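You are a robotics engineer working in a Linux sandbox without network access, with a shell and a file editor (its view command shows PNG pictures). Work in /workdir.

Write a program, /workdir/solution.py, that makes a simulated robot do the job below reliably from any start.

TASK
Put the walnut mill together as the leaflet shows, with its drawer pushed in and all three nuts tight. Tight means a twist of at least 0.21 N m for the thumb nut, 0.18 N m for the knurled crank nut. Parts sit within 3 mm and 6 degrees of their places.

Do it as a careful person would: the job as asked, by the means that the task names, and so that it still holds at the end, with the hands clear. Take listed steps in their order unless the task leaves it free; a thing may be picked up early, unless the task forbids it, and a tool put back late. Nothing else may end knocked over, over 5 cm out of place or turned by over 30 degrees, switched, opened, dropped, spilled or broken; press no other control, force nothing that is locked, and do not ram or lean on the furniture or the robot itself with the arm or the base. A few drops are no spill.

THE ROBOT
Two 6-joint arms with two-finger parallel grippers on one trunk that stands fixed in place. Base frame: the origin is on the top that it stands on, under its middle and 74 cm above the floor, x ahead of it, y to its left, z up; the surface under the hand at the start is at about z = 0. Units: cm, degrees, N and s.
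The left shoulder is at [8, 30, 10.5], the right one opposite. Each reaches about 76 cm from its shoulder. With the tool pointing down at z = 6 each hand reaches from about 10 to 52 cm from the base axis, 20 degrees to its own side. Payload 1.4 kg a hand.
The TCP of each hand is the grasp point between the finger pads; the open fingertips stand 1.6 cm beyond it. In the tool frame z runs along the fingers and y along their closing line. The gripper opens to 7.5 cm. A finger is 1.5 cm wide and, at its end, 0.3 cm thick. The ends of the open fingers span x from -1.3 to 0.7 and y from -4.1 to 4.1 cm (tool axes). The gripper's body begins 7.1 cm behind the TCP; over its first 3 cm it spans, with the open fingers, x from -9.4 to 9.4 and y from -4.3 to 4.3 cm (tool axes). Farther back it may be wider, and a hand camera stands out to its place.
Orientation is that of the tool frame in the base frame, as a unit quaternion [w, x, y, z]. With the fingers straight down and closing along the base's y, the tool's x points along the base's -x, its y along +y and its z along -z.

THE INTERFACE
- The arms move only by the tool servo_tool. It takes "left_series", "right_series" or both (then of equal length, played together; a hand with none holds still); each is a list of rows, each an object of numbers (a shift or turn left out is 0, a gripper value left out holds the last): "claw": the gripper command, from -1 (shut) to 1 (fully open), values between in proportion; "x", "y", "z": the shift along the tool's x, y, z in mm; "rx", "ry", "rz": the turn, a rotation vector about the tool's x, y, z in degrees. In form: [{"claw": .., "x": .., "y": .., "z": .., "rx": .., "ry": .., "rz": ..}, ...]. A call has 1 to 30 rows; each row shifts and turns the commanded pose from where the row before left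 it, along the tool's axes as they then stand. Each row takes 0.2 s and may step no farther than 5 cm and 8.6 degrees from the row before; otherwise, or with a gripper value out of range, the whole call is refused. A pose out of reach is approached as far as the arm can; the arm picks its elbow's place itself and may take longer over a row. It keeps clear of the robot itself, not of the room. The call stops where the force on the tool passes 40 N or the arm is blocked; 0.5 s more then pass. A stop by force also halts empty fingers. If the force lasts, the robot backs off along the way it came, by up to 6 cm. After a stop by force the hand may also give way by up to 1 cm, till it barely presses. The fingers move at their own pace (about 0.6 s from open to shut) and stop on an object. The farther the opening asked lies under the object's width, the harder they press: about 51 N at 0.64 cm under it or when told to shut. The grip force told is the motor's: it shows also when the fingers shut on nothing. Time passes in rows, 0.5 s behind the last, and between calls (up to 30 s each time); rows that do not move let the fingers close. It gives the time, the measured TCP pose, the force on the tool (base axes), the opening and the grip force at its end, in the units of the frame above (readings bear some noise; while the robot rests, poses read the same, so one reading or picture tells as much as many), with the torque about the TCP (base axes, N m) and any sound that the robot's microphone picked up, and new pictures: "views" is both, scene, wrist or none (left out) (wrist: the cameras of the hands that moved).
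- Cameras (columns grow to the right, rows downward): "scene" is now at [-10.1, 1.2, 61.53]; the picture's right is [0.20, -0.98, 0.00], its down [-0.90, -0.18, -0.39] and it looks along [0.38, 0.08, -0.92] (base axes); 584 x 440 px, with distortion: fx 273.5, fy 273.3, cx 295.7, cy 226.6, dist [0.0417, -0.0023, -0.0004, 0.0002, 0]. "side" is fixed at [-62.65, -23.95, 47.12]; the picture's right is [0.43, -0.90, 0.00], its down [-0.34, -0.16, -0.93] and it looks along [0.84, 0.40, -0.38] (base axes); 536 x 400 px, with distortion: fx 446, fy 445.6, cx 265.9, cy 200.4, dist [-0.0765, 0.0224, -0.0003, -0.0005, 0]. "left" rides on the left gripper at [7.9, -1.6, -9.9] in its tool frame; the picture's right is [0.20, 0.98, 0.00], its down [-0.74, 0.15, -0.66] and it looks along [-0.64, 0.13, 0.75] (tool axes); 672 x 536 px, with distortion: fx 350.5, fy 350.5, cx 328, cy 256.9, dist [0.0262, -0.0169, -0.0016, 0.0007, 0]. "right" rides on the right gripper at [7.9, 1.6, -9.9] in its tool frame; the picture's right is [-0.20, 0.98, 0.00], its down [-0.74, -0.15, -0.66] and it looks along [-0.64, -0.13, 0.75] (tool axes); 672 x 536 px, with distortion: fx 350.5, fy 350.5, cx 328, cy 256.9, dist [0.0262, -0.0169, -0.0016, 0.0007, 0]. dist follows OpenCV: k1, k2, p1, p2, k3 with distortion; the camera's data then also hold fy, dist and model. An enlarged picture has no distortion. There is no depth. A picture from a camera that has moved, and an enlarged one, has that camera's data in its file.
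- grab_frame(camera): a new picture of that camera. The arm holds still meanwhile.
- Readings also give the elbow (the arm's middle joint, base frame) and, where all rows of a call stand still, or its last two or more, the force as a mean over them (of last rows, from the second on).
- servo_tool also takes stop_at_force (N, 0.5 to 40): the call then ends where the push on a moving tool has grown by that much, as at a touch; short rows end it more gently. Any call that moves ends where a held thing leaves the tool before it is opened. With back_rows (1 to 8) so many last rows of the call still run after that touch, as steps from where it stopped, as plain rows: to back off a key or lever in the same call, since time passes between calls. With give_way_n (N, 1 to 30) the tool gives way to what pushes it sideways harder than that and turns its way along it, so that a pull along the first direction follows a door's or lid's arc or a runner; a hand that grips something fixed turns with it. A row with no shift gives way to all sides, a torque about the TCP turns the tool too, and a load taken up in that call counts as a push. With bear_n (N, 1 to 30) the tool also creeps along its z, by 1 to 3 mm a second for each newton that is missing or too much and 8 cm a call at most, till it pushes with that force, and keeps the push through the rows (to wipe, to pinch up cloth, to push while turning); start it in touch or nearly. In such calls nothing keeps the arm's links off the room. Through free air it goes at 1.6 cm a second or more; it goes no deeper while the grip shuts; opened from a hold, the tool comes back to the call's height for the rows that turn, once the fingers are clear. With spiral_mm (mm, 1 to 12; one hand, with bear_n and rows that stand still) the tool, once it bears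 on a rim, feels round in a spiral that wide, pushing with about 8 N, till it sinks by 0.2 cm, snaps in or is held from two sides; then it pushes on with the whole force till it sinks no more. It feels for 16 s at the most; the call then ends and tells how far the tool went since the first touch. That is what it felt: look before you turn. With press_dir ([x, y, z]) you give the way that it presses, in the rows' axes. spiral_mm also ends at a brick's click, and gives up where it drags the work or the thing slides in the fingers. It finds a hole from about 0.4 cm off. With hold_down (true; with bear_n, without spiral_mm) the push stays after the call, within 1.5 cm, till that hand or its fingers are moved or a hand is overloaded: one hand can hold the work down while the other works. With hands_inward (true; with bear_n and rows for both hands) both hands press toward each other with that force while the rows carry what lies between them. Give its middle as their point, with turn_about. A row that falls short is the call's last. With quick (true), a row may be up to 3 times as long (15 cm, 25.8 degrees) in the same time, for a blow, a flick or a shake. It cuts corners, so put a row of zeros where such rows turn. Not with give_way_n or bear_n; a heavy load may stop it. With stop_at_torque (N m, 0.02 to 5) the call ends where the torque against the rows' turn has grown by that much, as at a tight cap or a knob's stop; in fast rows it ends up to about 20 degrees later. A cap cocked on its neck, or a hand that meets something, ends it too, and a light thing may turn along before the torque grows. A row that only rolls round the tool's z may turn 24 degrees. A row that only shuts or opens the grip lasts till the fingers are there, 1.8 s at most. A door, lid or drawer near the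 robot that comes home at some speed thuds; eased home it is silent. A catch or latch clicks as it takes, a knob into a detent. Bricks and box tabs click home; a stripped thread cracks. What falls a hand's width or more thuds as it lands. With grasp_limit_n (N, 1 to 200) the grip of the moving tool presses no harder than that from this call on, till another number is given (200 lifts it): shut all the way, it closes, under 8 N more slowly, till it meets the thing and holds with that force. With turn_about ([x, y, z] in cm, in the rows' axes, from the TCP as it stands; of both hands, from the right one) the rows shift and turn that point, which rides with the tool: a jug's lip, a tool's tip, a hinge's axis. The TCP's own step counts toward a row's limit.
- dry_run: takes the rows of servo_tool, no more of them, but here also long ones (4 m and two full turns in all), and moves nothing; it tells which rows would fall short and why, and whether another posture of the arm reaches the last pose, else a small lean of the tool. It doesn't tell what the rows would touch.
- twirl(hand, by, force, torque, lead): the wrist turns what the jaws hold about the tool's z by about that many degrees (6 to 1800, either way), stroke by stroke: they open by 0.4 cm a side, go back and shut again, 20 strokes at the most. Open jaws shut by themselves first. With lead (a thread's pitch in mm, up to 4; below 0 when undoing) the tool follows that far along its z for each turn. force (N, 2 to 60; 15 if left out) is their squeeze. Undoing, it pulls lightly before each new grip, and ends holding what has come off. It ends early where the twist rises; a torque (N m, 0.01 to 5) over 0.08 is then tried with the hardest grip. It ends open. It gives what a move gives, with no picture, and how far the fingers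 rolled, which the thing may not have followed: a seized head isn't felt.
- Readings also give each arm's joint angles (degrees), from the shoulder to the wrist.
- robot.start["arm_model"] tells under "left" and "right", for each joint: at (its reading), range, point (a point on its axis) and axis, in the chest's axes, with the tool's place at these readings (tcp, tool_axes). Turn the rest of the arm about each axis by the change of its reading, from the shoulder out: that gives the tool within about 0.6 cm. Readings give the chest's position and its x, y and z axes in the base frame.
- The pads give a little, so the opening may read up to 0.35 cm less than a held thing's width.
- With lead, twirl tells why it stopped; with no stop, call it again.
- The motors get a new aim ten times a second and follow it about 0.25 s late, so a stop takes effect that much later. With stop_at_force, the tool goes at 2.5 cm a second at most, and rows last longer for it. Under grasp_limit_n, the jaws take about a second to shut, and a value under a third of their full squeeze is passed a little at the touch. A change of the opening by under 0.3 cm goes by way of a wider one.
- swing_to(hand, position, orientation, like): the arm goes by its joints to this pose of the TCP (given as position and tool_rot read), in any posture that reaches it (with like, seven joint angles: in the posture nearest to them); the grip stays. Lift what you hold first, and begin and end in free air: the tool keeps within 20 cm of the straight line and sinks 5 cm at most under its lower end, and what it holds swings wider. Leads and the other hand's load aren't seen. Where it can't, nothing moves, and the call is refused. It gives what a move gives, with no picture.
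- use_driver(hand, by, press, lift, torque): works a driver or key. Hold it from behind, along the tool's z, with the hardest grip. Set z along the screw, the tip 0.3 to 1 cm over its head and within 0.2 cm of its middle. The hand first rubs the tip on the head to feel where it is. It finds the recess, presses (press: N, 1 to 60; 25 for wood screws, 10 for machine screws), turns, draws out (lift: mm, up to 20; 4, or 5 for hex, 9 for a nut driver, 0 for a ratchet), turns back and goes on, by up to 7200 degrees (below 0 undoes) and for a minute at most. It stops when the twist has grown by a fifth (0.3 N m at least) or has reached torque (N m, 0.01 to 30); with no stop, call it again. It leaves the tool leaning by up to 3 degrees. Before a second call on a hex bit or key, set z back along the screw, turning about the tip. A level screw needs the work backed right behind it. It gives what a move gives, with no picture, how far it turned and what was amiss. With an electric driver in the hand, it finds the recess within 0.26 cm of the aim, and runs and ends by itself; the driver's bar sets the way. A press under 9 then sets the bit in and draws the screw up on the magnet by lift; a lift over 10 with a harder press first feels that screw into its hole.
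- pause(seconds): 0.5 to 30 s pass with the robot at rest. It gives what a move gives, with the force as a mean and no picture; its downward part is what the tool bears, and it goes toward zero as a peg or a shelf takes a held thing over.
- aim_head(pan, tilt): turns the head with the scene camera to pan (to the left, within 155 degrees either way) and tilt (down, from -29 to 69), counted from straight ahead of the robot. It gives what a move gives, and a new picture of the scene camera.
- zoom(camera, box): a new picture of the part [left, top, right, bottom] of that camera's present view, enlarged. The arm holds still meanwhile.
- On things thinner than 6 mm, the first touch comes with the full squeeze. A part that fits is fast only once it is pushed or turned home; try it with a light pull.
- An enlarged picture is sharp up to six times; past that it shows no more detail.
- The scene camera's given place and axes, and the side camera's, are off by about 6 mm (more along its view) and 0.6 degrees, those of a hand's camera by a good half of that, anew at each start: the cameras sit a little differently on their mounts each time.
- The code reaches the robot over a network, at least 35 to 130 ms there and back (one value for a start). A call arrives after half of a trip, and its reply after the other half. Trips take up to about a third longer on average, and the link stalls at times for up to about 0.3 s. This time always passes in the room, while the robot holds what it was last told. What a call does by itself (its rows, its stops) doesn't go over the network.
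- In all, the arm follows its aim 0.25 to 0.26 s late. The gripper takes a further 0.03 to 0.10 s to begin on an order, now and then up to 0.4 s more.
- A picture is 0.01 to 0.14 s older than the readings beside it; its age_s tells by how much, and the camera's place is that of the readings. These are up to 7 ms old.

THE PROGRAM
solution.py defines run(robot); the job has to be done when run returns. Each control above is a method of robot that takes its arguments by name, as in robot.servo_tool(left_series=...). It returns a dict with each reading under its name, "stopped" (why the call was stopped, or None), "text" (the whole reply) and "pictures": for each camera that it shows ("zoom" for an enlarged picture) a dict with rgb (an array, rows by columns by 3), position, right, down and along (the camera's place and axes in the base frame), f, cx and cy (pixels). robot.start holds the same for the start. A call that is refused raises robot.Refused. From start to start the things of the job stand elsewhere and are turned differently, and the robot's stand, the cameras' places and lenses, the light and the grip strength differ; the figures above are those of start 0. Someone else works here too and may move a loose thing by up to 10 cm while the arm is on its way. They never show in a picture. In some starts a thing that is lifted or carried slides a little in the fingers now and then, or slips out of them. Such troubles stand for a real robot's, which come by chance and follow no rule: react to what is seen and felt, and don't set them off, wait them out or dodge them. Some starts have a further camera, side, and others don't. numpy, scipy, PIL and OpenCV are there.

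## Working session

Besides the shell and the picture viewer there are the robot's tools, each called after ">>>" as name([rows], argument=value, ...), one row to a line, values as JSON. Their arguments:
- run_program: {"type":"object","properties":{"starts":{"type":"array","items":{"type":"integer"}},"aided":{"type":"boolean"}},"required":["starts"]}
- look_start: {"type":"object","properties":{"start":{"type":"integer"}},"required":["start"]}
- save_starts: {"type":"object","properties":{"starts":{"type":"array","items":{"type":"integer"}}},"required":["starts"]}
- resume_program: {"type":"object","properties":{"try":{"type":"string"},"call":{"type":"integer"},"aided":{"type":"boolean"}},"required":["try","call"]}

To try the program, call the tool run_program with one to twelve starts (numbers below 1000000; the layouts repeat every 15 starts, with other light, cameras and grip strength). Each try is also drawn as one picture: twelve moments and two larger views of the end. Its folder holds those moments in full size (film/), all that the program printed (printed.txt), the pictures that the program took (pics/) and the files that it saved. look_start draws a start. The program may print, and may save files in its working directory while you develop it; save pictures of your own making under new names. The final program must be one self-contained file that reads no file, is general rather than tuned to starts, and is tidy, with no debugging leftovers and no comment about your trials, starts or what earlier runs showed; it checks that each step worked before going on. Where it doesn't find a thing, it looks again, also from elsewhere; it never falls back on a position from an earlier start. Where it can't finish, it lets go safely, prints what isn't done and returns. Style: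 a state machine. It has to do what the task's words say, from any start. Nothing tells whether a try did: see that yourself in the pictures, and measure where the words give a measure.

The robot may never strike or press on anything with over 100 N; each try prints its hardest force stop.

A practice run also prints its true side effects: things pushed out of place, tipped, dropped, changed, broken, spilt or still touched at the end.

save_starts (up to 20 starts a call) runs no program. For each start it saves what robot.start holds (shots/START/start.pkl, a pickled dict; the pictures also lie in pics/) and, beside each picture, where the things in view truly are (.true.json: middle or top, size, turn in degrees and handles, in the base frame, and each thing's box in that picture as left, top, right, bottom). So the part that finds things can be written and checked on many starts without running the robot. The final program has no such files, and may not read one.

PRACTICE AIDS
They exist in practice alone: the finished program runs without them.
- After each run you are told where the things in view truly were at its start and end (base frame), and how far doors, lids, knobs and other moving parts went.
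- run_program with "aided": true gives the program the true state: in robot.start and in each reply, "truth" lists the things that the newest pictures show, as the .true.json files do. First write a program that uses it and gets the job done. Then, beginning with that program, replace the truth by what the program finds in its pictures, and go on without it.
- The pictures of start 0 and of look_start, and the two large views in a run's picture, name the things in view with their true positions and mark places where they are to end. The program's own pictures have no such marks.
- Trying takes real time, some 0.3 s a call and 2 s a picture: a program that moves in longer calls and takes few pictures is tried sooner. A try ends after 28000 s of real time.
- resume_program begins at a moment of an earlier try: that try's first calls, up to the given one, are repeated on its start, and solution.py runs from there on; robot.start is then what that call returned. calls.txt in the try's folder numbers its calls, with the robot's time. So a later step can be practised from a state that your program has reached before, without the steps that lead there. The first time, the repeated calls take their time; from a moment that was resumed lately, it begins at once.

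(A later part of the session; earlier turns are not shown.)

```bash
cd /workdir && cat src/s80_job.py
```

```text
# ----------------------------------------------------------------------------
# The job, as a state machine. Each state returns the next one.
# ----------------------------------------------------------------------------

SETBACKS_PER_STEP, MOVES_PER_STEP, MISSES_PER_FIT, LOOKS_PER_SEARCH = 8, 24, 9, 10
TWIST_MARGIN = 1.7


class Job(Worker):
    """done counts the finished steps; fitted is the present step's part, once it is on the mill."""

    def __init__(self, robot):
        super().__init__(robot)
        self.done = self.setbacks = self.moves = self.looks = 0
        self.plan = self.fitted = self.looked_from = self.unseen = None
        self.goal = Frame(self.table)

    @property
    def step(self):
        return STEPS[self.done]

    @property
    def seat(self):
        return self.part(self.step.holder).world @ self.step.seat

    @property
    def way(self):
        return self.mill.world[:3, :3] @ self.step.way

    @property
    def loose_parts(self):
        return [part for part in self.parts if part.found and part.parent is self.table and part.kind.pinches]

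    def enter(self, state):
        try:
            return state()
        except (Setback, self.robot.Refused) as trouble:
            print(f"{state.__name__}: {trouble}")
            self.setbacks += 1
            for arm in self.arms.values():
                self.room.shun(arm)
            if self.setbacks > SETBACKS_PER_STEP + 3:
                return self.report
            return self.recover

    def work(self, state):
        while state:
            state = self.enter(state)

    # Finding things.

    def prepare(self):
        for arm in self.arms.values():
            self.calibrate(arm)
            raised = vec(arm.posture[0], -25, 80, 70, 0, 0)
            arm.move(*forward(arm.side, np.linspace(arm.posture, raised, 20)[1:]), step=4.5)
        self.chart()
        self.seek(self.scene.panorama())
        self.calibrate_head()
        self.chart()
        return self.survey

    def survey(self):
        """Looks over the table from the head, and finds anew each part that is not where it was."""
        for arm in self.arms.values():
            self.park(arm)
        self.turn_head(0)
        picture = self.scene.panorama()
        for part in self.parts:
            if part.found and part.parent is self.table and self.in_view(picture, part):
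                part.found = self.pin([picture], part)
        self.unseen = ground_near(list(ROOT.values()), 60) & ~self.seek(picture)
        self.looks = 0
        return self.search

    def search(self):
        """Looks for what is still missing: with the head turned, then with a hand's camera behind things."""
        blind = self.unseen & self.top
        blind[blind] = np.min([body.distance(GROUND[blind] + UP) for body in self.occluders], 0) > 1.5
        if not self.missing or not blind.any() or self.looks == LOOKS_PER_SEARCH:
            for arm in self.arms.values():
                self.park(arm)
            self.chart()
            demand(self.mill.found, "the mill is not to be seen")
            return self.choose
        self.looks += 1
        if self.looks <= 2:
            self.turn_head(HEAD_SWEEP * (-1) ** self.looks)
            self.unseen &= ~self.seek(self.scene.panorama())
            return self.search
        likely = ndimage.gaussian_filter(1.0 * blind, 4) * blind * np.exp(-np.linalg.norm(GROUND - self.mill.place, axis=2) / 25)
        spot = GROUND.reshape(-1, 3)[likely.argmax()]
        self.unseen &= ~ground_near([spot], 4)
        for arm in sorted(self.arms.values(), key=lambda arm: norm(ROOT[arm.side] - spot)):
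            self.park(self.partner(arm))
            if self.go_and_look(arm, spot + UP, 4.0, rise=(35, 80), screens=self.furniture):
                picture = arm.camera.whole()
                self.match([picture], [])
                self.unseen &= ~(self.seek(picture) & ground_near([spot], 30))
                break
        return self.search

    # Deciding what to do.

    def choose(self):
        if self.done == len(STEPS) or self.moves == MOVES_PER_STEP:
            return self.withdraw
        for part in filter(self.sits_right, self.candidates):
            self.fitted = part if part.parent is self.mill else part.put(self.mill).loosen(0.15, 1.5)
        if self.fitted and not self.step.twist and (self.fitted.place - self.seat[:3, 3]) @ self.way < self.step.within:
            return self.advance
        self.moves += 1
        demand(self.candidates, f"no {self.step.name} is to be seen")
        self.plan = self.room.with_least_slack(lambda: self.plan_step() or self.plan_clearing())
        demand(self.plan, f"the hands find no way to fit the {self.step.name}")
        return {Carry: self.fetch, Push: self.push, Strokes: self.screw}[type(self.plan)]

    def sits_right(self, part):
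        """Whether a part is straight on the present step's seat, or as near as the hand was to bring it."""
        return self.step.holds(inverse(self.seat) @ part.world, 1.5 * self.step.short + 0.3)

    @property
    def candidates(self):
        return [self.fitted] if self.fitted else [part for part in self.loose_parts if part.kind.name == self.step.name]

    @property
    def lane(self):
        """Points on the present step's part, all along its way to the seat."""
        poses = np.array(self.step.moves(self.mill.world, SWAYS[0])) @ self.seat
        return apply(poses, KINDS[self.step.name].shape.skin).reshape(-1, 3)

    def plan_step(self):
        """The best plan for what the present step needs next."""
        room, step, fitted, seat = self.room, self.step, self.fitted, self.seat[:3, 3]
        if not fitted:
            return cheapest(map(self.plan_fitting, self.candidates))
        if not step.twist:
            stroke = self.way * ((seat - fitted.place) @ self.way)
            pushes = (Push(room, fitted, apply(fitted.world, DRAWER_KNOB), share * stroke) for share in (1.0, 0.67, 0.33))
            return next((push for push in pushes if np.isfinite(push.cost)), None)
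        if step.holder == "base":
            return cheapest(Strokes(room, arm, fitted, seat) for arm in self.arms.values())
        return plan_counterhold(room, self.part("crank"), fitted, seat)

    def plan_fitting(self, part):
        seats = list(self.seats_for(part))
        if not seats or any(other is not part and other.distance(self.lane).min() < 1.0 for other in self.loose_parts):
            return None
        ways_in = [(sway, self.step.moves(self.mill.world, sway)) for sway in SWAYS]
        return plan_carry(self.room, part, seats, ways_in if self.step.way[2] else ways_in[:1], self.lift_of(part))

    def lift_of(self, part):
        """The moves that bring a part clear of where it lies."""
        on_mill = part.middle[2] > 8
        return [shift(z=z) for z in np.linspace(0, max(self.step.hover, 5), 4)] if on_mill else LIFT

    def seats_for(self, part):
        """The part's seat; of the crank's four, those in which a hand can best hold it later."""
        if self.step.name != "crank":
            yield self.seat
            return
        plans = {}
        for angle in (0, 90, 180, 270):
            with part.imagined(self.seat @ rot_z(angle) @ self.step.droop):
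                plans[angle] = plan_counterhold(self.room, part, self.part("crank nut"), apply(self.seat, UP * 0.8))
        best = cheapest(plans.values())
        yield from (self.seat @ rot_z(angle) for angle, plan in plans.items() if plan and plan.cost < best.cost + 2.5)

    def plan_clearing(self):
        """A carry that takes away the nearest loose part that is in the way."""
        points = np.array([self.candidates[0].middle, self.seat[:3, 3] + self.way * self.step.hover])
        others = sorted(set(self.loose_parts) - set(self.candidates), key=lambda other: other.distance(points).min())
        plan = None
        for other in others:
            other.found = False
            plan = self.plan_step()
            if plan:
                break
        for hidden in others:
            hidden.found = True
        if not plan:
            return None
        hands = apply(plan.tools, [PAD, (8, 0, -10)]).reshape(-1, 3)
        return plan_carry(self.room, other, keep_clear=np.vstack([points, hands, self.lane]))

    # Carrying a part.

    def fetch(self):
        carry = self.plan
        arm, part = carry.arm, carry.part
        lift = self.lift_of(part)
        self.goal.put(self.part(self.step.holder) if carry.final else self.table, carry.goal)
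        self.park(self.partner(arm))
        self.reach(arm, part, carry.grip, carry.opening)
        self.grasp(arm, part, carry.width)
        arm.move(lift[-1] @ arm.hand.world)
        demand(arm.gripping and self.see(arm, part, wide=False), f"the {part.kind.name} is not in the hand")
        self.aim_at([self.goal.world])
        return self.insert if carry.final else self.set_down

    def aim_at(self, goals):
        demand(self.plan.renew(self.room, goals), f"the {self.plan.part.kind.name} sits badly in the hand")
        self.goal.put(self.goal.parent, self.plan.goal)

    def set_down(self):
        carry = self.plan
        arm, part = carry.arm, carry.part
        self.travel(arm, carry.tool_for(LIFT[-1] @ self.goal.world))
        for height in (1.5, 0.2):
            self.see(arm, part, wide=height > 1)
            demand(arm.gripping, f"the {part.kind.name} is not in the hand")
            arm.move(carry.tool_for(moved(self.goal.world, UP * height)))
        arm.press(carry.tool_for(moved(self.goal.world, UP * -0.3)))
        self.let_go(arm, carry.release)
        self.doubt(part.put(self.table, self.goal.world), 0.3, 3)
        demand(self.see(arm, part, wide=False), f"the {part.kind.name} did not stay where it was put")
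        return self.choose if carry.planned else self.recover

    def insert(self):
        carry, step = self.plan, self.step
        arm, part = carry.arm, carry.part
        self.travel(arm, carry.tool_for(step.moves(self.mill.world, carry.sway)[-1] @ self.goal.world))
        self.watch(self.partner(arm), (part.middle + apply(self.goal.world, part.shape.middle)) / 2, step.mouth,
                   unlike=part.middle - arm.camera.place)
        self.look_at_fit(wide=True)
        self.aim_at([self.goal.world])
        self.lower()
        self.let_go(arm, carry.release, self.mill)
        part.local = part.local @ step.droop
        self.doubt(part, 0.15, 1.5 + 0.4 * tilt_of(step.droop))
        if not (self.inspect(arm, part, part.middle, part.shape.radius) and self.sits_right(part)):
            part.put(self.table)
            raise Setback(f"the {step.name} does not sit right")
        self.fitted = part
        return self.choose

    @property
    def way_left(self):
        return (self.plan.part.place - self.goal.place) @ self.way

    def before_seat(self, distance, guide):
        """The pose on the way to the seat, on the axis of the guiding part."""
        place = self.step.offset(self.mill.world, distance, self.plan.sway) @ self.goal.world
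        if guide is not self.mill:
            axis = guide.world[:3, 2]
            place[:3, 3] = guide.place + axis * (place[2, 3] - guide.place[2]) / axis[2]
        return place

    def look_at_fit(self, wide):
        step = self.step
        guides = [self.part(gate.guide) for gate in step.gates]
        demand(self.see(self.plan.arm, self.mill, self.part(step.holder), self.plan.part, also=guides,
                        radius=step.mouth, wide=wide), f"the {step.name} or the mill is not where it was")
        self.looked_from = self.way_left

    def lower(self):
        """Brings the held part along its way, through each gate and on to the end."""
        step, misses, blocked = self.step, 0, False
        while self.way_left > step.short + 0.2:
            left = self.way_left
            ahead = [gate for gate in step.gates if gate.start < left + 0.18]
            if blocked:
                misses += 1
                demand(misses < MISSES_PER_FIT, f"the {step.name} does not go on")
                gate = min(step.gates, key=lambda gate: abs(gate.start - left))
                blocked = not self.pass_gate(gate._replace(start=left), misses)
            elif ahead:
                blocked = not self.pass_gate(ahead[0], 0)
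            if not blocked and len(ahead) < 2:
                end = self.plan.tool_for(self.before_seat(step.short, self.part(step.gates[-1].guide)))
                self.plan.arm.press(end, moved(end, -0.4 * UP - 0.3 * self.way))
                blocked = True

    def pass_gate(self, gate, misses):
        """Lines the held part up with a gate, taps it in, and rubs where it stands on the rim. Tells whether it is in."""
        arm, part, way = self.plan.arm, self.plan.part, self.way
        aside = np.cross(way, RANDOM.normal(size=3)) * 0.04 * min(misses, 3)
        spin = rot_z(self.step.wiggle * (0, 0, 1, -1)[misses % 4])

        def mouth():
            return self.before_seat(gate.start, self.part(gate.guide))

        def tool_at(height):
            return self.plan.tool_for(moved(mouth() @ spin, aside + height * way))

        for _ in range(4):
            far = self.way_left - gate.start > 1.4
            arm.move(tool_at(0.9 if far else gate.lead), step=0.8)
            if gate.play < 0.3 and (misses % 2 or self.looked_from - gate.start > (3.0 if far else 0.6 + 5 * gate.play)):
                self.look_at_fit(wide=far)
            off = inverse(mouth()) @ part.world
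            if not far and norm(np.cross(off[:3, 3], self.step.way)) < 0.2 + gate.play and tilt_of(off) < 2:
                break
        self.settle(arm, tool_at(gate.lead), part.local[:3, 3], within=max(0.6 * gate.play, 0.06))
        inside = gate.start - min([0.3] + [0.55 * (gate.start - g.start) for g in self.step.gates if g.start < gate.start - 0.2])
        arm.press(tool_at(-0.55), step=0.15)
        if self.way_left > inside:
            self.rub(arm, tool_at(self.way_left - gate.start), way, self.step.wiggle)
            arm.press(tool_at(-0.8))
        return self.way_left < inside

    # Pushing and screwing.

    def push(self):
        """Pushes the drawer home."""
        arm, drawer, tools = self.plan.arm, self.fitted, self.plan.tools
        planned = inverse(drawer.world)
        self.park(self.partner(arm))
        self.reach(arm, drawer, planned @ tools[0], 0.0)
        tools = drawer.world @ planned @ tools
        arm.press(*tools, moved(tools[-1], -(PUSH_GAP + 1.0) * self.way), step=0.35)
        arm.press(moved(arm.hand.world, 0.8 * self.way))
        self.let_go(arm, 0.0)
        arm.open(FULL_OPENING / 2)
        stroke = (tools[-1] - tools[0])[:3, 3]
        drawer.put(self.mill, moved(drawer.world, stroke)).loosen((0.1, 0.1 + 0.15 * norm(stroke), 0.05), (0.3, 0.3, 1.0))
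        demand(self.inspect(arm, drawer, apply(drawer.world, DRAWER_KNOB), 4.0), "the drawer did not go where it was pushed")
        return self.choose

    def screw(self):
        strokes, nut, step = self.plan, self.fitted, self.step
        arm, partner = strokes.arm, self.partner(strokes.arm)
        if strokes.counterhold is None:
            self.park(partner)
        else:
            self.park(arm)
            self.hold_crank(partner, strokes.counterhold)
        self.reach(arm, nut, inverse(nut.world) @ strokes.tool(nut.place, strokes.entry), strokes.opening)
        tight = self.turn_nut(strokes, nut, self.seat[:3, 3], TWIST_MARGIN * step.twist)
        arm.relax(strokes.opening)
        arm.move(*strokes.arc(self.seat[:3, 3] + 0.3 * UP, strokes.azimuth, strokes.entry))
        self.let_go(arm, strokes.opening)
        if strokes.counterhold is not None:
            self.let_go(partner, KNOB_OPENING)
        nut.put(self.mill, self.seat).loosen((0.05, 0.05, 0.3), 1.0)
        demand(self.see(arm, self.mill, nut), f"the {step.name} does not show")
        demand(tight and step.holds(inverse(self.seat) @ nut.world, 0.25), f"the {step.name} is not tight")
        return self.advance

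    def hold_crank(self, arm, grip):
        """Takes the crank by its knob and lifts it level."""
        crank = self.part("crank")
        self.reach(arm, crank, grip, KNOB_OPENING)
        self.grasp(arm, crank, KNOB_WIDTH)
        for _ in range(3):
            tool = levelled(crank, self.seat[:3, 3]) @ inverse(crank.local)
            arm.move(tool, step=0.4)
            self.settle(arm, tool)
            seen = self.see(arm, self.mill, crank, wide=False)
            if not seen or tilt_of(crank.world) < 1.5:
                break
        arm.held = None
        crank.put(self.mill).loosen(0.05, 1.0)
        demand(seen, "the crank does not show")

    def advance(self):
        self.done += 1
        self.setbacks, self.moves, self.fitted = 0, 0, None
        return self.choose

    # Getting out of trouble, and ending.

    def recover(self):
        """Frees both hands, then has a new look at everything."""
        for arm in sorted(self.arms.values(), key=lambda arm: arm.held is not None):
            if arm.held and isinstance(self.plan, Carry):
                return self.unload
            if self.room.clearance(arm, arm.posture[None], arm.width).min() < 2.5:
                self.let_go(arm, min(arm.width + 1.5, FULL_OPENING))
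        return self.survey if self.setbacks <= SETBACKS_PER_STEP else self.withdraw

    def unload(self):
        """Takes the held part away from the mill and finds it a spot on the table."""
        carry, step = self.plan, self.step
        arm, part = carry.arm, carry.part
        arm.relax()
        if not arm.gripping:
            part.found = False
            self.let_go(arm, min(arm.width + 2, FULL_OPENING))
            return self.recover
        self.see(arm, part)
        if carry.final and norm(part.place - self.goal.place) < step.hover:
            out = moved(arm.hand.world, self.way * (step.hover - self.way_left))
            arm.move(out, moved(out, 2 * UP), step=0.4)
        carry.sway, carry.planned, carry.moves = None, False, LIFT
        self.park(self.partner(arm))
        for rests in (part.kind.rests[:1], part.kind.rests):
            for spot in free_spots(self.room, part):
                places = lying_poses(self.room, part, spot, rests)
                if places and carry.renew(self.room, places):
                    self.goal.put(self.table, carry.goal)
                    return self.set_down
        raise Setback(f"there is no spot for the {part.kind.name}")

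    def withdraw(self):
        for arm in self.arms.values():
            self.park(arm)
        return self.report

    def report(self):
        if self.done < len(STEPS):
            print("Not done:", ", ".join(step.name for step in STEPS[self.done:]))
        else:
            print("The mill is put together.")


def run(robot):
    job = Job(robot)
    job.work(job.prepare)
```

```bash
cd /workdir && cat src/s40_arm.py src/s45_kinds.py src/s47_steps.py
```

```text
# ----------------------------------------------------------------------------
# The robot: its cameras, and its arms with their rough shapes.
# ----------------------------------------------------------------------------

FULL_OPENING = 7.5
JOINT_STIFFNESS = vec(140, 140, 140, 17.5, 17.5, 17.5)  # N cm for each degree
PAD = vec(-0.25, 0, 1.05)
# A finger's sections: z, its x at the straight and the sloping edge, its y at the inner and the outer face.
FINGER_SECTIONS = np.array([(-6.3, 0.43, -7.5, 0.43, 2.97), (-0.96, 0.46, -3.09, 0.07, 0.75), (1.6, 0.46, -0.7, 0, 0.28)])


def finger_shape(sign):
    rims = [[(x0, sign * y0, z), (x1, sign * y0, z), (x1, sign * y1, z), (x0, sign * y1, z)]
            for z, x0, x1, y0, y1 in FINGER_SECTIONS]
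    return Shape(Prism(*rims[:2]), Prism(*rims[1:]), vague=[box(9, 9, (-9, -4.6)), box((-9, -4.5), 9, 9)])


def finger_balls():
    """Points on both shut fingers, each with the room it should keep: x, y, z, radius, side."""
    out = []
    for z, count in ((1.6, 3), (0.9, 3), (0.1, 4), (-0.96, 4), (-2.1, 5), (-3.4, 5), (-4.8, 5), (-6.3, 5)):
        x0, x1, y0, y1 = (np.interp(z, FINGER_SECTIONS[:, 0], column) for column in FINGER_SECTIONS.T[1:])
        out += [(x, sign * y, z, 0.09 * (1.6 - z) + 0.09 * max(-1 - z, 0), sign)
                for x in np.linspace(x0, x1, count) for y in (y0, y1) for sign in (1, -1)]
    return np.array(out)


def ball_rows(*rows):
    """Spheres in rows of (link, first centre, last centre, radius, count): x, y, z, radius, link."""
    return np.array([(*centre, radius, link) for link, first, last, radius, count in rows
                     for centre in np.linspace(first, last, count)])


def arm_balls(side):
    lens = vec(8.6, -1.7 if side == "left" else 1.7, -10.8)
    return ball_rows(
        (0, (0, 0, -7.5), (1.5, 0, 0.5), 4.9, 3), (1, (0, 0, 5), (0, 0, 18), 3.9, 5),
        (1, (0, 0, 22), (0, 0, 26.4), 5.2, 2), (2, (0.5, 0, 5), (5, 0, 5.5), 5.4, 2), (2, (10, 0, 6), (19, 0, 6), 3.3, 4),
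        (3, (0, 0, 0), (0, 0, 0), 4.6, 1), (3, (3, 0, -3.5), (6.5, 0, -7.4), 3.7, 3), (4, (0, 0, 0), (3, 0, 0), 3.5, 2),
        (5, (0, 0, -2), (0, 0, -6), 3.4, 3),
        *[(6, (x, -4.2, -8.2), (x, 4.2, -8.2), 1.6, 5) for x in (-8.3, -5.6, -2.9, -0.2)],
        (6, (-0.5, 0, -11), lens - (2.5, 0, 0), 1.2, 4), (6, lens, lens, 2.2, 1))


FINGERS = {sign: finger_shape(sign) for sign in (1, -1)}
FINGER_BALLS = finger_balls()
ARM_BALLS = {side: arm_balls(side) for side in SIDES}
POLE_BALLS = ball_rows((0, (0, 0, 1), (0, 0, 4), 5.6, 2), (0, (0, 0, 8.5), (0, 0, 8.5), 4.2, 1),
                       (0, (0, 0, 11), (-17, 0, 53), 2.3, 17))
MOUNTS = Shape(*[box(3.8, 10.2, (0, 0.5), at=shift(*root[:2])) for root in ROOT.values()],
               *[rod(4.0, 0, 14, at=shift(*root[:2])) for root in ROOT.values()])


def ball_centres(side, q):
    """The arm's spheres in one or many postures."""
    balls = ARM_BALLS[side]
    return np.concatenate([apply(frame, balls[balls[:, 4] == k, :3]) for k, frame in enumerate(links(side, q))], -2)


def camera_pose(shot):
    u, _, v = np.linalg.svd(np.array([shot["right"], shot["down"], shot["along"]], float).T)
    return pose(u @ v, shot["position"])


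class Camera(Frame):
    def __init__(self, robot, name, mount, local):
        super().__init__(mount, local)
        self.robot, self.name = robot, name
        self.view = self.develop(robot.start["pictures"][name])

    def develop(self, shot):
        rgb, centre = np.asarray(shot["rgb"]), (shot["cx"], shot["cy"])
        if "dist" not in shot:
            return Picture(rgb, shot["f"], centre, self)
        lens, ideal = (np.array([[shot["f"], 0, centre[0]], [0, f, centre[1]], [0, 0, 1]]) for f in (shot["fy"], shot["f"]))
        rgb, filled = (cv2.undistort(image, lens, np.array(shot["dist"], float), None, ideal)
                       for image in (rgb, np.full(rgb.shape[:2], 255, np.uint8)))
        picture = Picture(rgb, shot["f"], centre, self)
        picture.masked = cv2.dilate((filled < 255).astype(np.uint8), np.ones((9, 9), np.uint8))
        return picture

    def whole(self):
        return self.develop(self.robot.grab_frame(camera=self.name)["pictures"][self.name])

    def enlarged(self, low, high):
        part = [int(v) for v in (*np.maximum(low, 0), *np.minimum(high, self.view.size))]
        return self.develop(self.robot.zoom(camera=self.name, box=part)["pictures"]["zoom"])

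    def panorama(self):
        """The whole view at three times its size, pieced together from enlarged pictures."""
        whole = self.whole()
        out = Picture(cv2.resize(whole.rgb, None, fx=3, fy=3), 3 * whole.focal, 3 * whole.centre + 1, self)
        out.masked = cv2.resize(whole.masked, None, fx=3, fy=3)
        for cell in np.array(list(product(range(3), repeat=2))):
            tile = self.enlarged(whole.size * cell / 3 - 3, whole.size * (cell + 1) / 3 + 3)
            scale = out.focal / tile.focal
            warp = np.c_[scale * np.eye(2), out.centre - scale * tile.centre]
            rgb = cv2.warpAffine(tile.rgb, warp, out.size, flags=cv2.INTER_CUBIC, borderMode=cv2.BORDER_REPLICATE)
            inside = cv2.warpAffine(1 - tile.masked, warp, out.size, flags=cv2.INTER_NEAREST) > 0
            gain = np.median((out.rgb[inside] + 1.0) / (rgb[inside] + 1.0), 0)
            out.rgb[inside], out.masked[inside] = np.minimum(rgb[inside] * gain, 255), 0
        return out

    def close_up(self, point, radius):
        """An enlarged picture of a ball around a point, or the whole view if that is as good."""
        pixel, depth = self.view.project(point)
        size = self.view.size
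        half = size * max(radius * self.view.focal / depth / size[1], 1 / 12)
        if half[0] > 0.42 * size[0]:
            return self.whole()
        middle = np.clip(pixel, half, size - half)
        return self.enlarged(middle - half, middle + half)


class Arm:
    """One arm. Its poses are true ones, but for told, the motors' last order, and aim, the reading that it should give."""

    def __init__(self, robot, side, base):
        self.robot, self.side = robot, side
        self.aim = self.told = read_tool(robot.start, side)
        self.hand = Hand(side, base, self.aim)
        self.camera = Camera(robot, side, self.hand, inverse(self.aim) @ camera_pose(robot.start["pictures"][side]))
        self.camera.loosen((0.2, 0.2, 0.4), 0.25)
        self.fingers = {sign: Body(shape, self.hand) for sign, shape in FINGERS.items()}
        self.bulk = Body(None, base)
        self.held = None
        self.note(robot.start)

    def note(self, reply):
        self.reply = reply
        self.hand.read(read_tool(reply, self.side))
        self.width = reply[self.side + "_gripper_width"]
        for sign, finger in self.fingers.items():
            finger.local = shift(y=sign * self.width / 2)
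        self.bulk.shape = Balls(ball_centres(self.side, self.posture), ARM_BALLS[self.side][:, 3])

    @property
    def posture(self):
        return solve(self.side, self.hand.world)

    @property
    def pad(self):
        return apply(self.hand.world, PAD)

    @property
    def gripping(self):
        """Whether fingers that were told to shut have something between them."""
        return self.width > 0.1

    @property
    def lag(self):
        """How far the pads stay off their aim; contact shows in it, as the joints are soft."""
        return apply(self.hand.reading, PAD) - apply(self.aim, PAD)

    @property
    def twist(self):
        """The torque against a clockwise turn about the vertical through the pads, with the joints' friction in it."""
        lever = (self.hand.place - self.pad) / 100
        return (self.reply[self.side + "_torque"] + np.cross(lever, self.reply[self.side + "_ft_force"]))[2]

    def order_for(self, aim):
        order = pose(aim @ inverse(self.aim) @ self.told, (aim + self.told - self.aim)[:3, 3])
        q = solve(self.side, order)
        return order if joint_room(self.side, q) > 0 else forward(self.side, np.clip(q, JOINT_LOW[self.side], JOINT_HIGH[self.side]))

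    def pushing(self, tool, point, force):
        """The pose to aim for so that the soft joints, held at a tool pose, put a force on a point."""
        q = solve(self.side, tool)
        wrench = np.r_[np.degrees(force), np.cross(point - tool[:3, 3], force)]
        return forward(self.side, q + wrench @ jacobian(self.side, q) / JOINT_STIFFNESS)

    def send(self, aims, openings=(), **options):
        """Plays one row for each aim, with the opening of the same number. Tells whether it went through."""
        for first in range(0, len(aims), 30):
            some = aims[first:first + 30]
            orders = [self.told, *map(self.order_for, some)]
            rows = [row_between(a, b) for a, b in zip(orders, orders[1:])]
            for row, opening in zip(rows, openings[first:]):
                if opening is not None:
                    row["claw"] = float(np.clip(2 * opening / FULL_OPENING - 1, -1, 1))
            self.note(self.robot.servo_tool(**{self.side + "_series": rows}, **options))
            if self.reply["stopped"] or "short" in self.reply["text"]:
                self.aim = self.told = self.hand.reading
                return False
            self.aim, self.told = some[-1], orders[-1]
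        return True

    def aims_along(self, poses, step=4.0):
        aims = [self.aim]
        for goal in map(self.hand.reading_for, poses):
            start = aims[-1]
            distance, angle = gap(start, goal)
            count = max(1, math.ceil(max(distance / step, angle / 8.0)))
            aims += [blend(start, goal, (k + 1) / count) for k in range(count)]
        return aims[1:]

    def press(self, *poses, step=0.25, **options):
        """Moves through poses where the hand or its load may touch something."""
        return self.send(self.aims_along(poses, step), **options)

    def move(self, *poses, step=1.5, within=1.1, **options):
        """Moves through poses in free air and eases out. Tells whether it arrived."""
        aims = self.aims_along(poses, step)
        before = aims[-2] if len(aims) > 1 else self.aim
        if gap(before, aims[-1])[0] > 0.4:
            aims[-1:-1] = [blend(before, aims[-1], share) for share in (0.6, 0.9)]
        arrived, most = self.send(aims, **options), within + 0.8 * bool(self.held)
        if arrived and norm(self.lag) > 0.5 * most:
            self.send([self.aim] * 3)
        if not arrived or norm(self.lag) > most:
            return False
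        self.aim = self.hand.reading
        return True

    def relax(self, opening=None):
        """Stops pushing, then sets the fingers."""
        self.send([blend(self.aim, self.hand.reading, share) for share in (1 / 3, 2 / 3, 1, 1)], [None] * 3 + [opening])

    def open(self, opening):
        self.send([self.aim], [opening])

    def shut(self, force=200):
        self.send([self.aim] * 2, [0.0], grasp_limit_n=force)


# ----------------------------------------------------------------------------
# How each part can lie and be held.
# ----------------------------------------------------------------------------

ROUND = np.arange(0, 360, 10)
LEANS = np.arange(-180, 180, 5)


class Kind:
    """A kind of part.

    turns: the turns about its axis that make no difference to a hand.
    pinches: where the pads may hold it: (pose with y along the closing line, width, how poor a hold it is).
    tips: how it can lie on the table, as turns from upright; the usual way comes first.
    marks: the shape by which an almost round part shows its turn, and after how many degrees that repeats.
    """

    def __init__(self, name, shape, colours, turns, pinches, tips, marks=None):
        self.name, self.shape, self.pinches, self.marks = name, shape, pinches, marks
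        self.colours, self.round = colours.split(), turns is ROUND
        self.turns = rot_z(np.array(turns, float))
        self.rests = [moved(tip, -UP * apply(tip, shape.corners)[:, 2].min()) for tip in tips]

    def lying(self, rest, step):
        """One way of lying at all the turns that differ, with the middle over the origin."""
        period = 360 / len(self.turns) if abs(rest[2, 2]) > 0.99 else 360
        return rot_z(np.arange(0, period, step)) @ moved(rest, apply(rest, self.shape.middle) * (-1, -1, 0))

    def alike(self, places):
        return (np.array(places)[:, None] @ self.turns).reshape(-1, 4, 4)

    @cached_property
    def grasps(self):
        """The tool's poses on the part, with their widths and costs."""
        found = []
        for pinch, width, cost in self.pinches:
            tools = pinch @ rot_y(-LEANS) @ DOWN @ shift(*-PAD)
            fingers = FINGER_BALLS[:, :3] + np.outer(FINGER_BALLS[:, 4], (0, width / 2 + 0.3, 0))
            palm = ARM_BALLS["left"][ARM_BALLS["left"][:, 4] == 6]
            room = self.shape.distance(apply(tools, palm[:, :3]).reshape(-1, 3)).reshape(len(tools), -1) - palm[:, 3]
            clear = ~self.shape.contains(apply(tools, fingers)).any(1) & (room.min(1) > 0.8)
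            found += [(tool, width, cost) for tool in tools[clear]]
        return [np.array(column) for column in zip(*found)]


def both_ways(*pinches):
    return [(at @ rot_z(angle), width, cost) for at, width, cost in pinches for angle in (0, 180)]


def across(width, *heights):
    """Pinches across a round part; the first height is the best."""
    return [(shift(z=z), width, 0.3 * k) for k, z in enumerate(heights)]


UPRIGHT, UPSIDE_DOWN, ON_EDGE = np.eye(4), rot_y(180), rot_y(90)
DRAWER_KNOB, CRANK_KNOB, KNOB_WIDTH = vec(0, -6.65, 2.4), vec(8.25, 0, 3.0), 2.52
KINDS = {kind.name: kind for kind in (
    Kind("base", BASE, "green mahogany", [0], [], [UPRIGHT]),
    Kind("leaflet", LEAFLET, "paper", [0], [], [UPRIGHT]),
    Kind("drawer", DRAWER, "pine mahogany", [0],
         both_ways(*[(shift(x, -4.03, 3.3), 1.15, 0.1 * abs(x)) for x in (-1.5, 0, 1.5)],
                   *[(flat_pose(x, -0.8, 90, 2.8), 0.35, 0.4) for x in (-4.22, 4.22)], (flat_pose(0, -6.2, 90, 2.4), 1.8, 4.0)),
         [UPRIGHT, UPSIDE_DOWN @ rot_x(3), ON_EDGE @ rot_z(-4.4), rot_y(-90) @ rot_z(4.4), rot_x(-90)]),
    Kind("block", BLOCK, "pine", [0, 90, 180, 270], [], [UPRIGHT]),
    Kind("bridge", BRIDGE, "green", [0, 180], [(shift(x, 0, 0.95), 3.0, 0.15 * abs(x)) for x in (-4.2, -2.5, 0, 2.5, 4.2)],
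         [UPRIGHT, rot_x(90)]),
    Kind("crank", CRANK, "green pine", [0],
         both_ways(*[(flat_pose(0, 0, angle, 0.92), 2.6, abs(angle) / 60) for angle in (-24, -12, 0, 12, 24)],
                   *[(shift(x, 0, 0.9), 1.64, 0.1 * x) for x in (2.8, 4.8)],
                   *[(shift(*CRANK_KNOB) @ rot_z(angle), KNOB_WIDTH, 1.5) for angle in range(0, 180, 12)]),
         [UPRIGHT, rot_y(158.5), rot_x(90), rot_x(-90)]),
    Kind("hopper", HOPPER, "cream", ROUND,
         [(shift(0, y, 4.95), 0.3, 0.0) for y in (-4.15, 4.15)] + [(shift(z=0.5), 6.6, 2.0)],
         [UPRIGHT, UPSIDE_DOWN, rot_y(76.6)]),
    Kind("spindle", SPINDLE, "steel", ROUND, across(1.2, 9.0, 7.8, 6.8, 10.2) + [(shift(z=11.4), 1.2, 5.0)],
         [rot_y(96.5)], (Shape(SPINDLE.solids[1]), 90)),
    Kind("burr ring", RING, "steel", [0, 180],
         [(flat_pose(0, 0, angle, 1.8), 5.2, 0.0) for angle in range(0, 180, 15)]
         + [(rot_z(angle) @ shift(0, y, 1.8), 0.75, 0.7) for angle in range(0, 180, 15) for y in (-2.22, 2.22)]
         + [(shift(z=0.6) @ rot_z(90), 5.2, 1.0)],
         [UPRIGHT, UPSIDE_DOWN, ON_EDGE], (Shape(*RING.solids[1:], vague=[rod(2.65, -1, 3)]), 180)),
    Kind("bushing", BUSHING, "brass", ROUND, across(2.6, 1.98, 1.2), [UPRIGHT, UPSIDE_DOWN, ON_EDGE]),
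    Kind("thumb nut", THUMB_NUT, "black", ROUND, across(2.96, 1.1, 0.4), [UPRIGHT, UPSIDE_DOWN, ON_EDGE]),
    Kind("crank nut", CRANK_NUT, "steel", ROUND, across(2.54, 1.1, 0.4), [UPRIGHT, UPSIDE_DOWN, ON_EDGE]))}


class Part(Body):
    def __init__(self, kind, base):
        super().__init__(kind.shape, base)
        self.kind = kind
        self.found = False

    @property
    def lies_as_usual(self):
        return len(self.kind.rests) == 1 or angle_between(self.world[2, :3], self.kind.rests[0][2, :3]) < 30


# ----------------------------------------------------------------------------
# The leaflet's steps.
# ----------------------------------------------------------------------------


# Where a close fit begins: its distance from the seat, its play, the part that guides it, and the free way before it.
Gate = namedtuple("Gate", "start play guide lead", defaults=("base", 0.35))

# Tilts, for each cm of height, that ease an arm's reach over the mill.
SWAYS = [np.zeros(3)] + [2.7 * heading(angle) for angle in range(0, 360, 90)]


class Step:
    """A part goes to a seat on a holder, through some gates.

    mouth: how much of the fit a picture should show.
    way: from where it comes, in the mill's axes.
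    short: how far from the seat the hand lets go; it is pushed or screwed from there.
    twist: what makes a nut tight.
    wiggle: how far it is turned to and fro where it does not go in.
    droop: how far it tips under its own weight until a nut holds it.
    """

    def __init__(self, name, holder, seat, mouth, *gates, way=UP, short=0.0, twist=0.0, wiggle=1.5, droop=0.0):
        self.name, self.holder, self.seat, self.mouth, self.gates = name, holder, seat, mouth, gates
        self.way, self.short, self.twist, self.wiggle = way, short, twist, wiggle
        self.hover, self.within = gates[0].start + 1.3, 0.12 if short else 0.6
        self.droop = shift(z=0.015 * droop) @ rot_y(droop)

    def offset(self, mill, distance, sway):
        """The move from the seat to a point of the way, tilted by a sway before the narrow gates.

        A level way runs just above its floor, and begins higher still.
        """
        free = np.clip(distance - max(gate.start for gate in self.gates if gate.play <= 0.2), 0, 4.5)
        rise = (1 - self.way[2]) * (0.27 if distance <= self.hover else 2.8)
        tilt = turned_about(turn(mill[:3, :3] @ sway * free), apply(mill, self.seat[:3, 3]))
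        return moved(tilt, mill[:3, :3] @ self.way * distance + UP * rise)

    def moves(self, mill, sway):
        """The moves that the part must be free to make from its seat."""
        distances = np.linspace(self.short, self.hover, 3 + int((self.hover - self.short) / 5))
        return [self.offset(mill, distance, sway) for distance in (*distances, self.hover + 1.2)]

    def holds(self, off, most):
        """Whether a pose, seen from the seat, is straight and on the way no farther out than so much."""
        out = off[:3, 3] @ self.way
        aside = norm(off[:3, 3] - out * self.way)
        return (-0.3 < out < most + self.droop[2, 3] and aside < 0.6 + 0.04 * self.short
                and tilt_of(off) < 6 + 20 * self.twist + 1.2 * tilt_of(self.droop))


STEPS = (
    Step("drawer", "base", shift(0, -2.23, 1.52), 9.0, Gate(10.45, 0.2), way=vec(0, -1, 0), short=6.5),
    Step("burr ring", "base", shift(z=9.8), 4.5, Gate(0.8, 0.08), wiggle=3.0),
    Step("spindle", "base", shift(z=6.6), 8.0, Gate(5.2, 1.0), Gate(2.0, 0.15, "burr ring"), Gate(1.2, 0.06)),
    Step("hopper", "base", shift(z=10.6), 6.0, Gate(10.9, 0.6), Gate(1.2, 0.08, "burr ring")),
    Step("bridge", "base", shift(z=16.0), 7.0, Gate(5.5, 0.5, "spindle"), Gate(3.9, 0.25, "spindle"),
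         Gate(3.25, 0.3, "spindle"), Gate(2.9, 0.08, lead=0.1), Gate(0.68, 0.06)),
    Step("bushing", "base", shift(z=16.0), 3.0, Gate(5.5, 0.25, "spindle"), Gate(3.9, 0.1, "spindle"),
         Gate(3.2, 0.08, "spindle"), Gate(1.0, 0.08, "bridge")),
    *[Step("thumb nut", "base", shift(x, 0, 17.0), 2.8, Gate(1.8, 0.08), short=0.75, twist=0.21) for x in POSTS],
    Step("crank", "spindle", shift(z=12.6), 6.0, Gate(2.3, 0.13, "spindle"), Gate(0.7, 0.08, "spindle"),
         wiggle=7.0, droop=14.0),
    Step("crank nut", "spindle", shift(z=13.4), 2.8, Gate(1.5, 0.08, "spindle"), short=0.75, twist=0.18))
```

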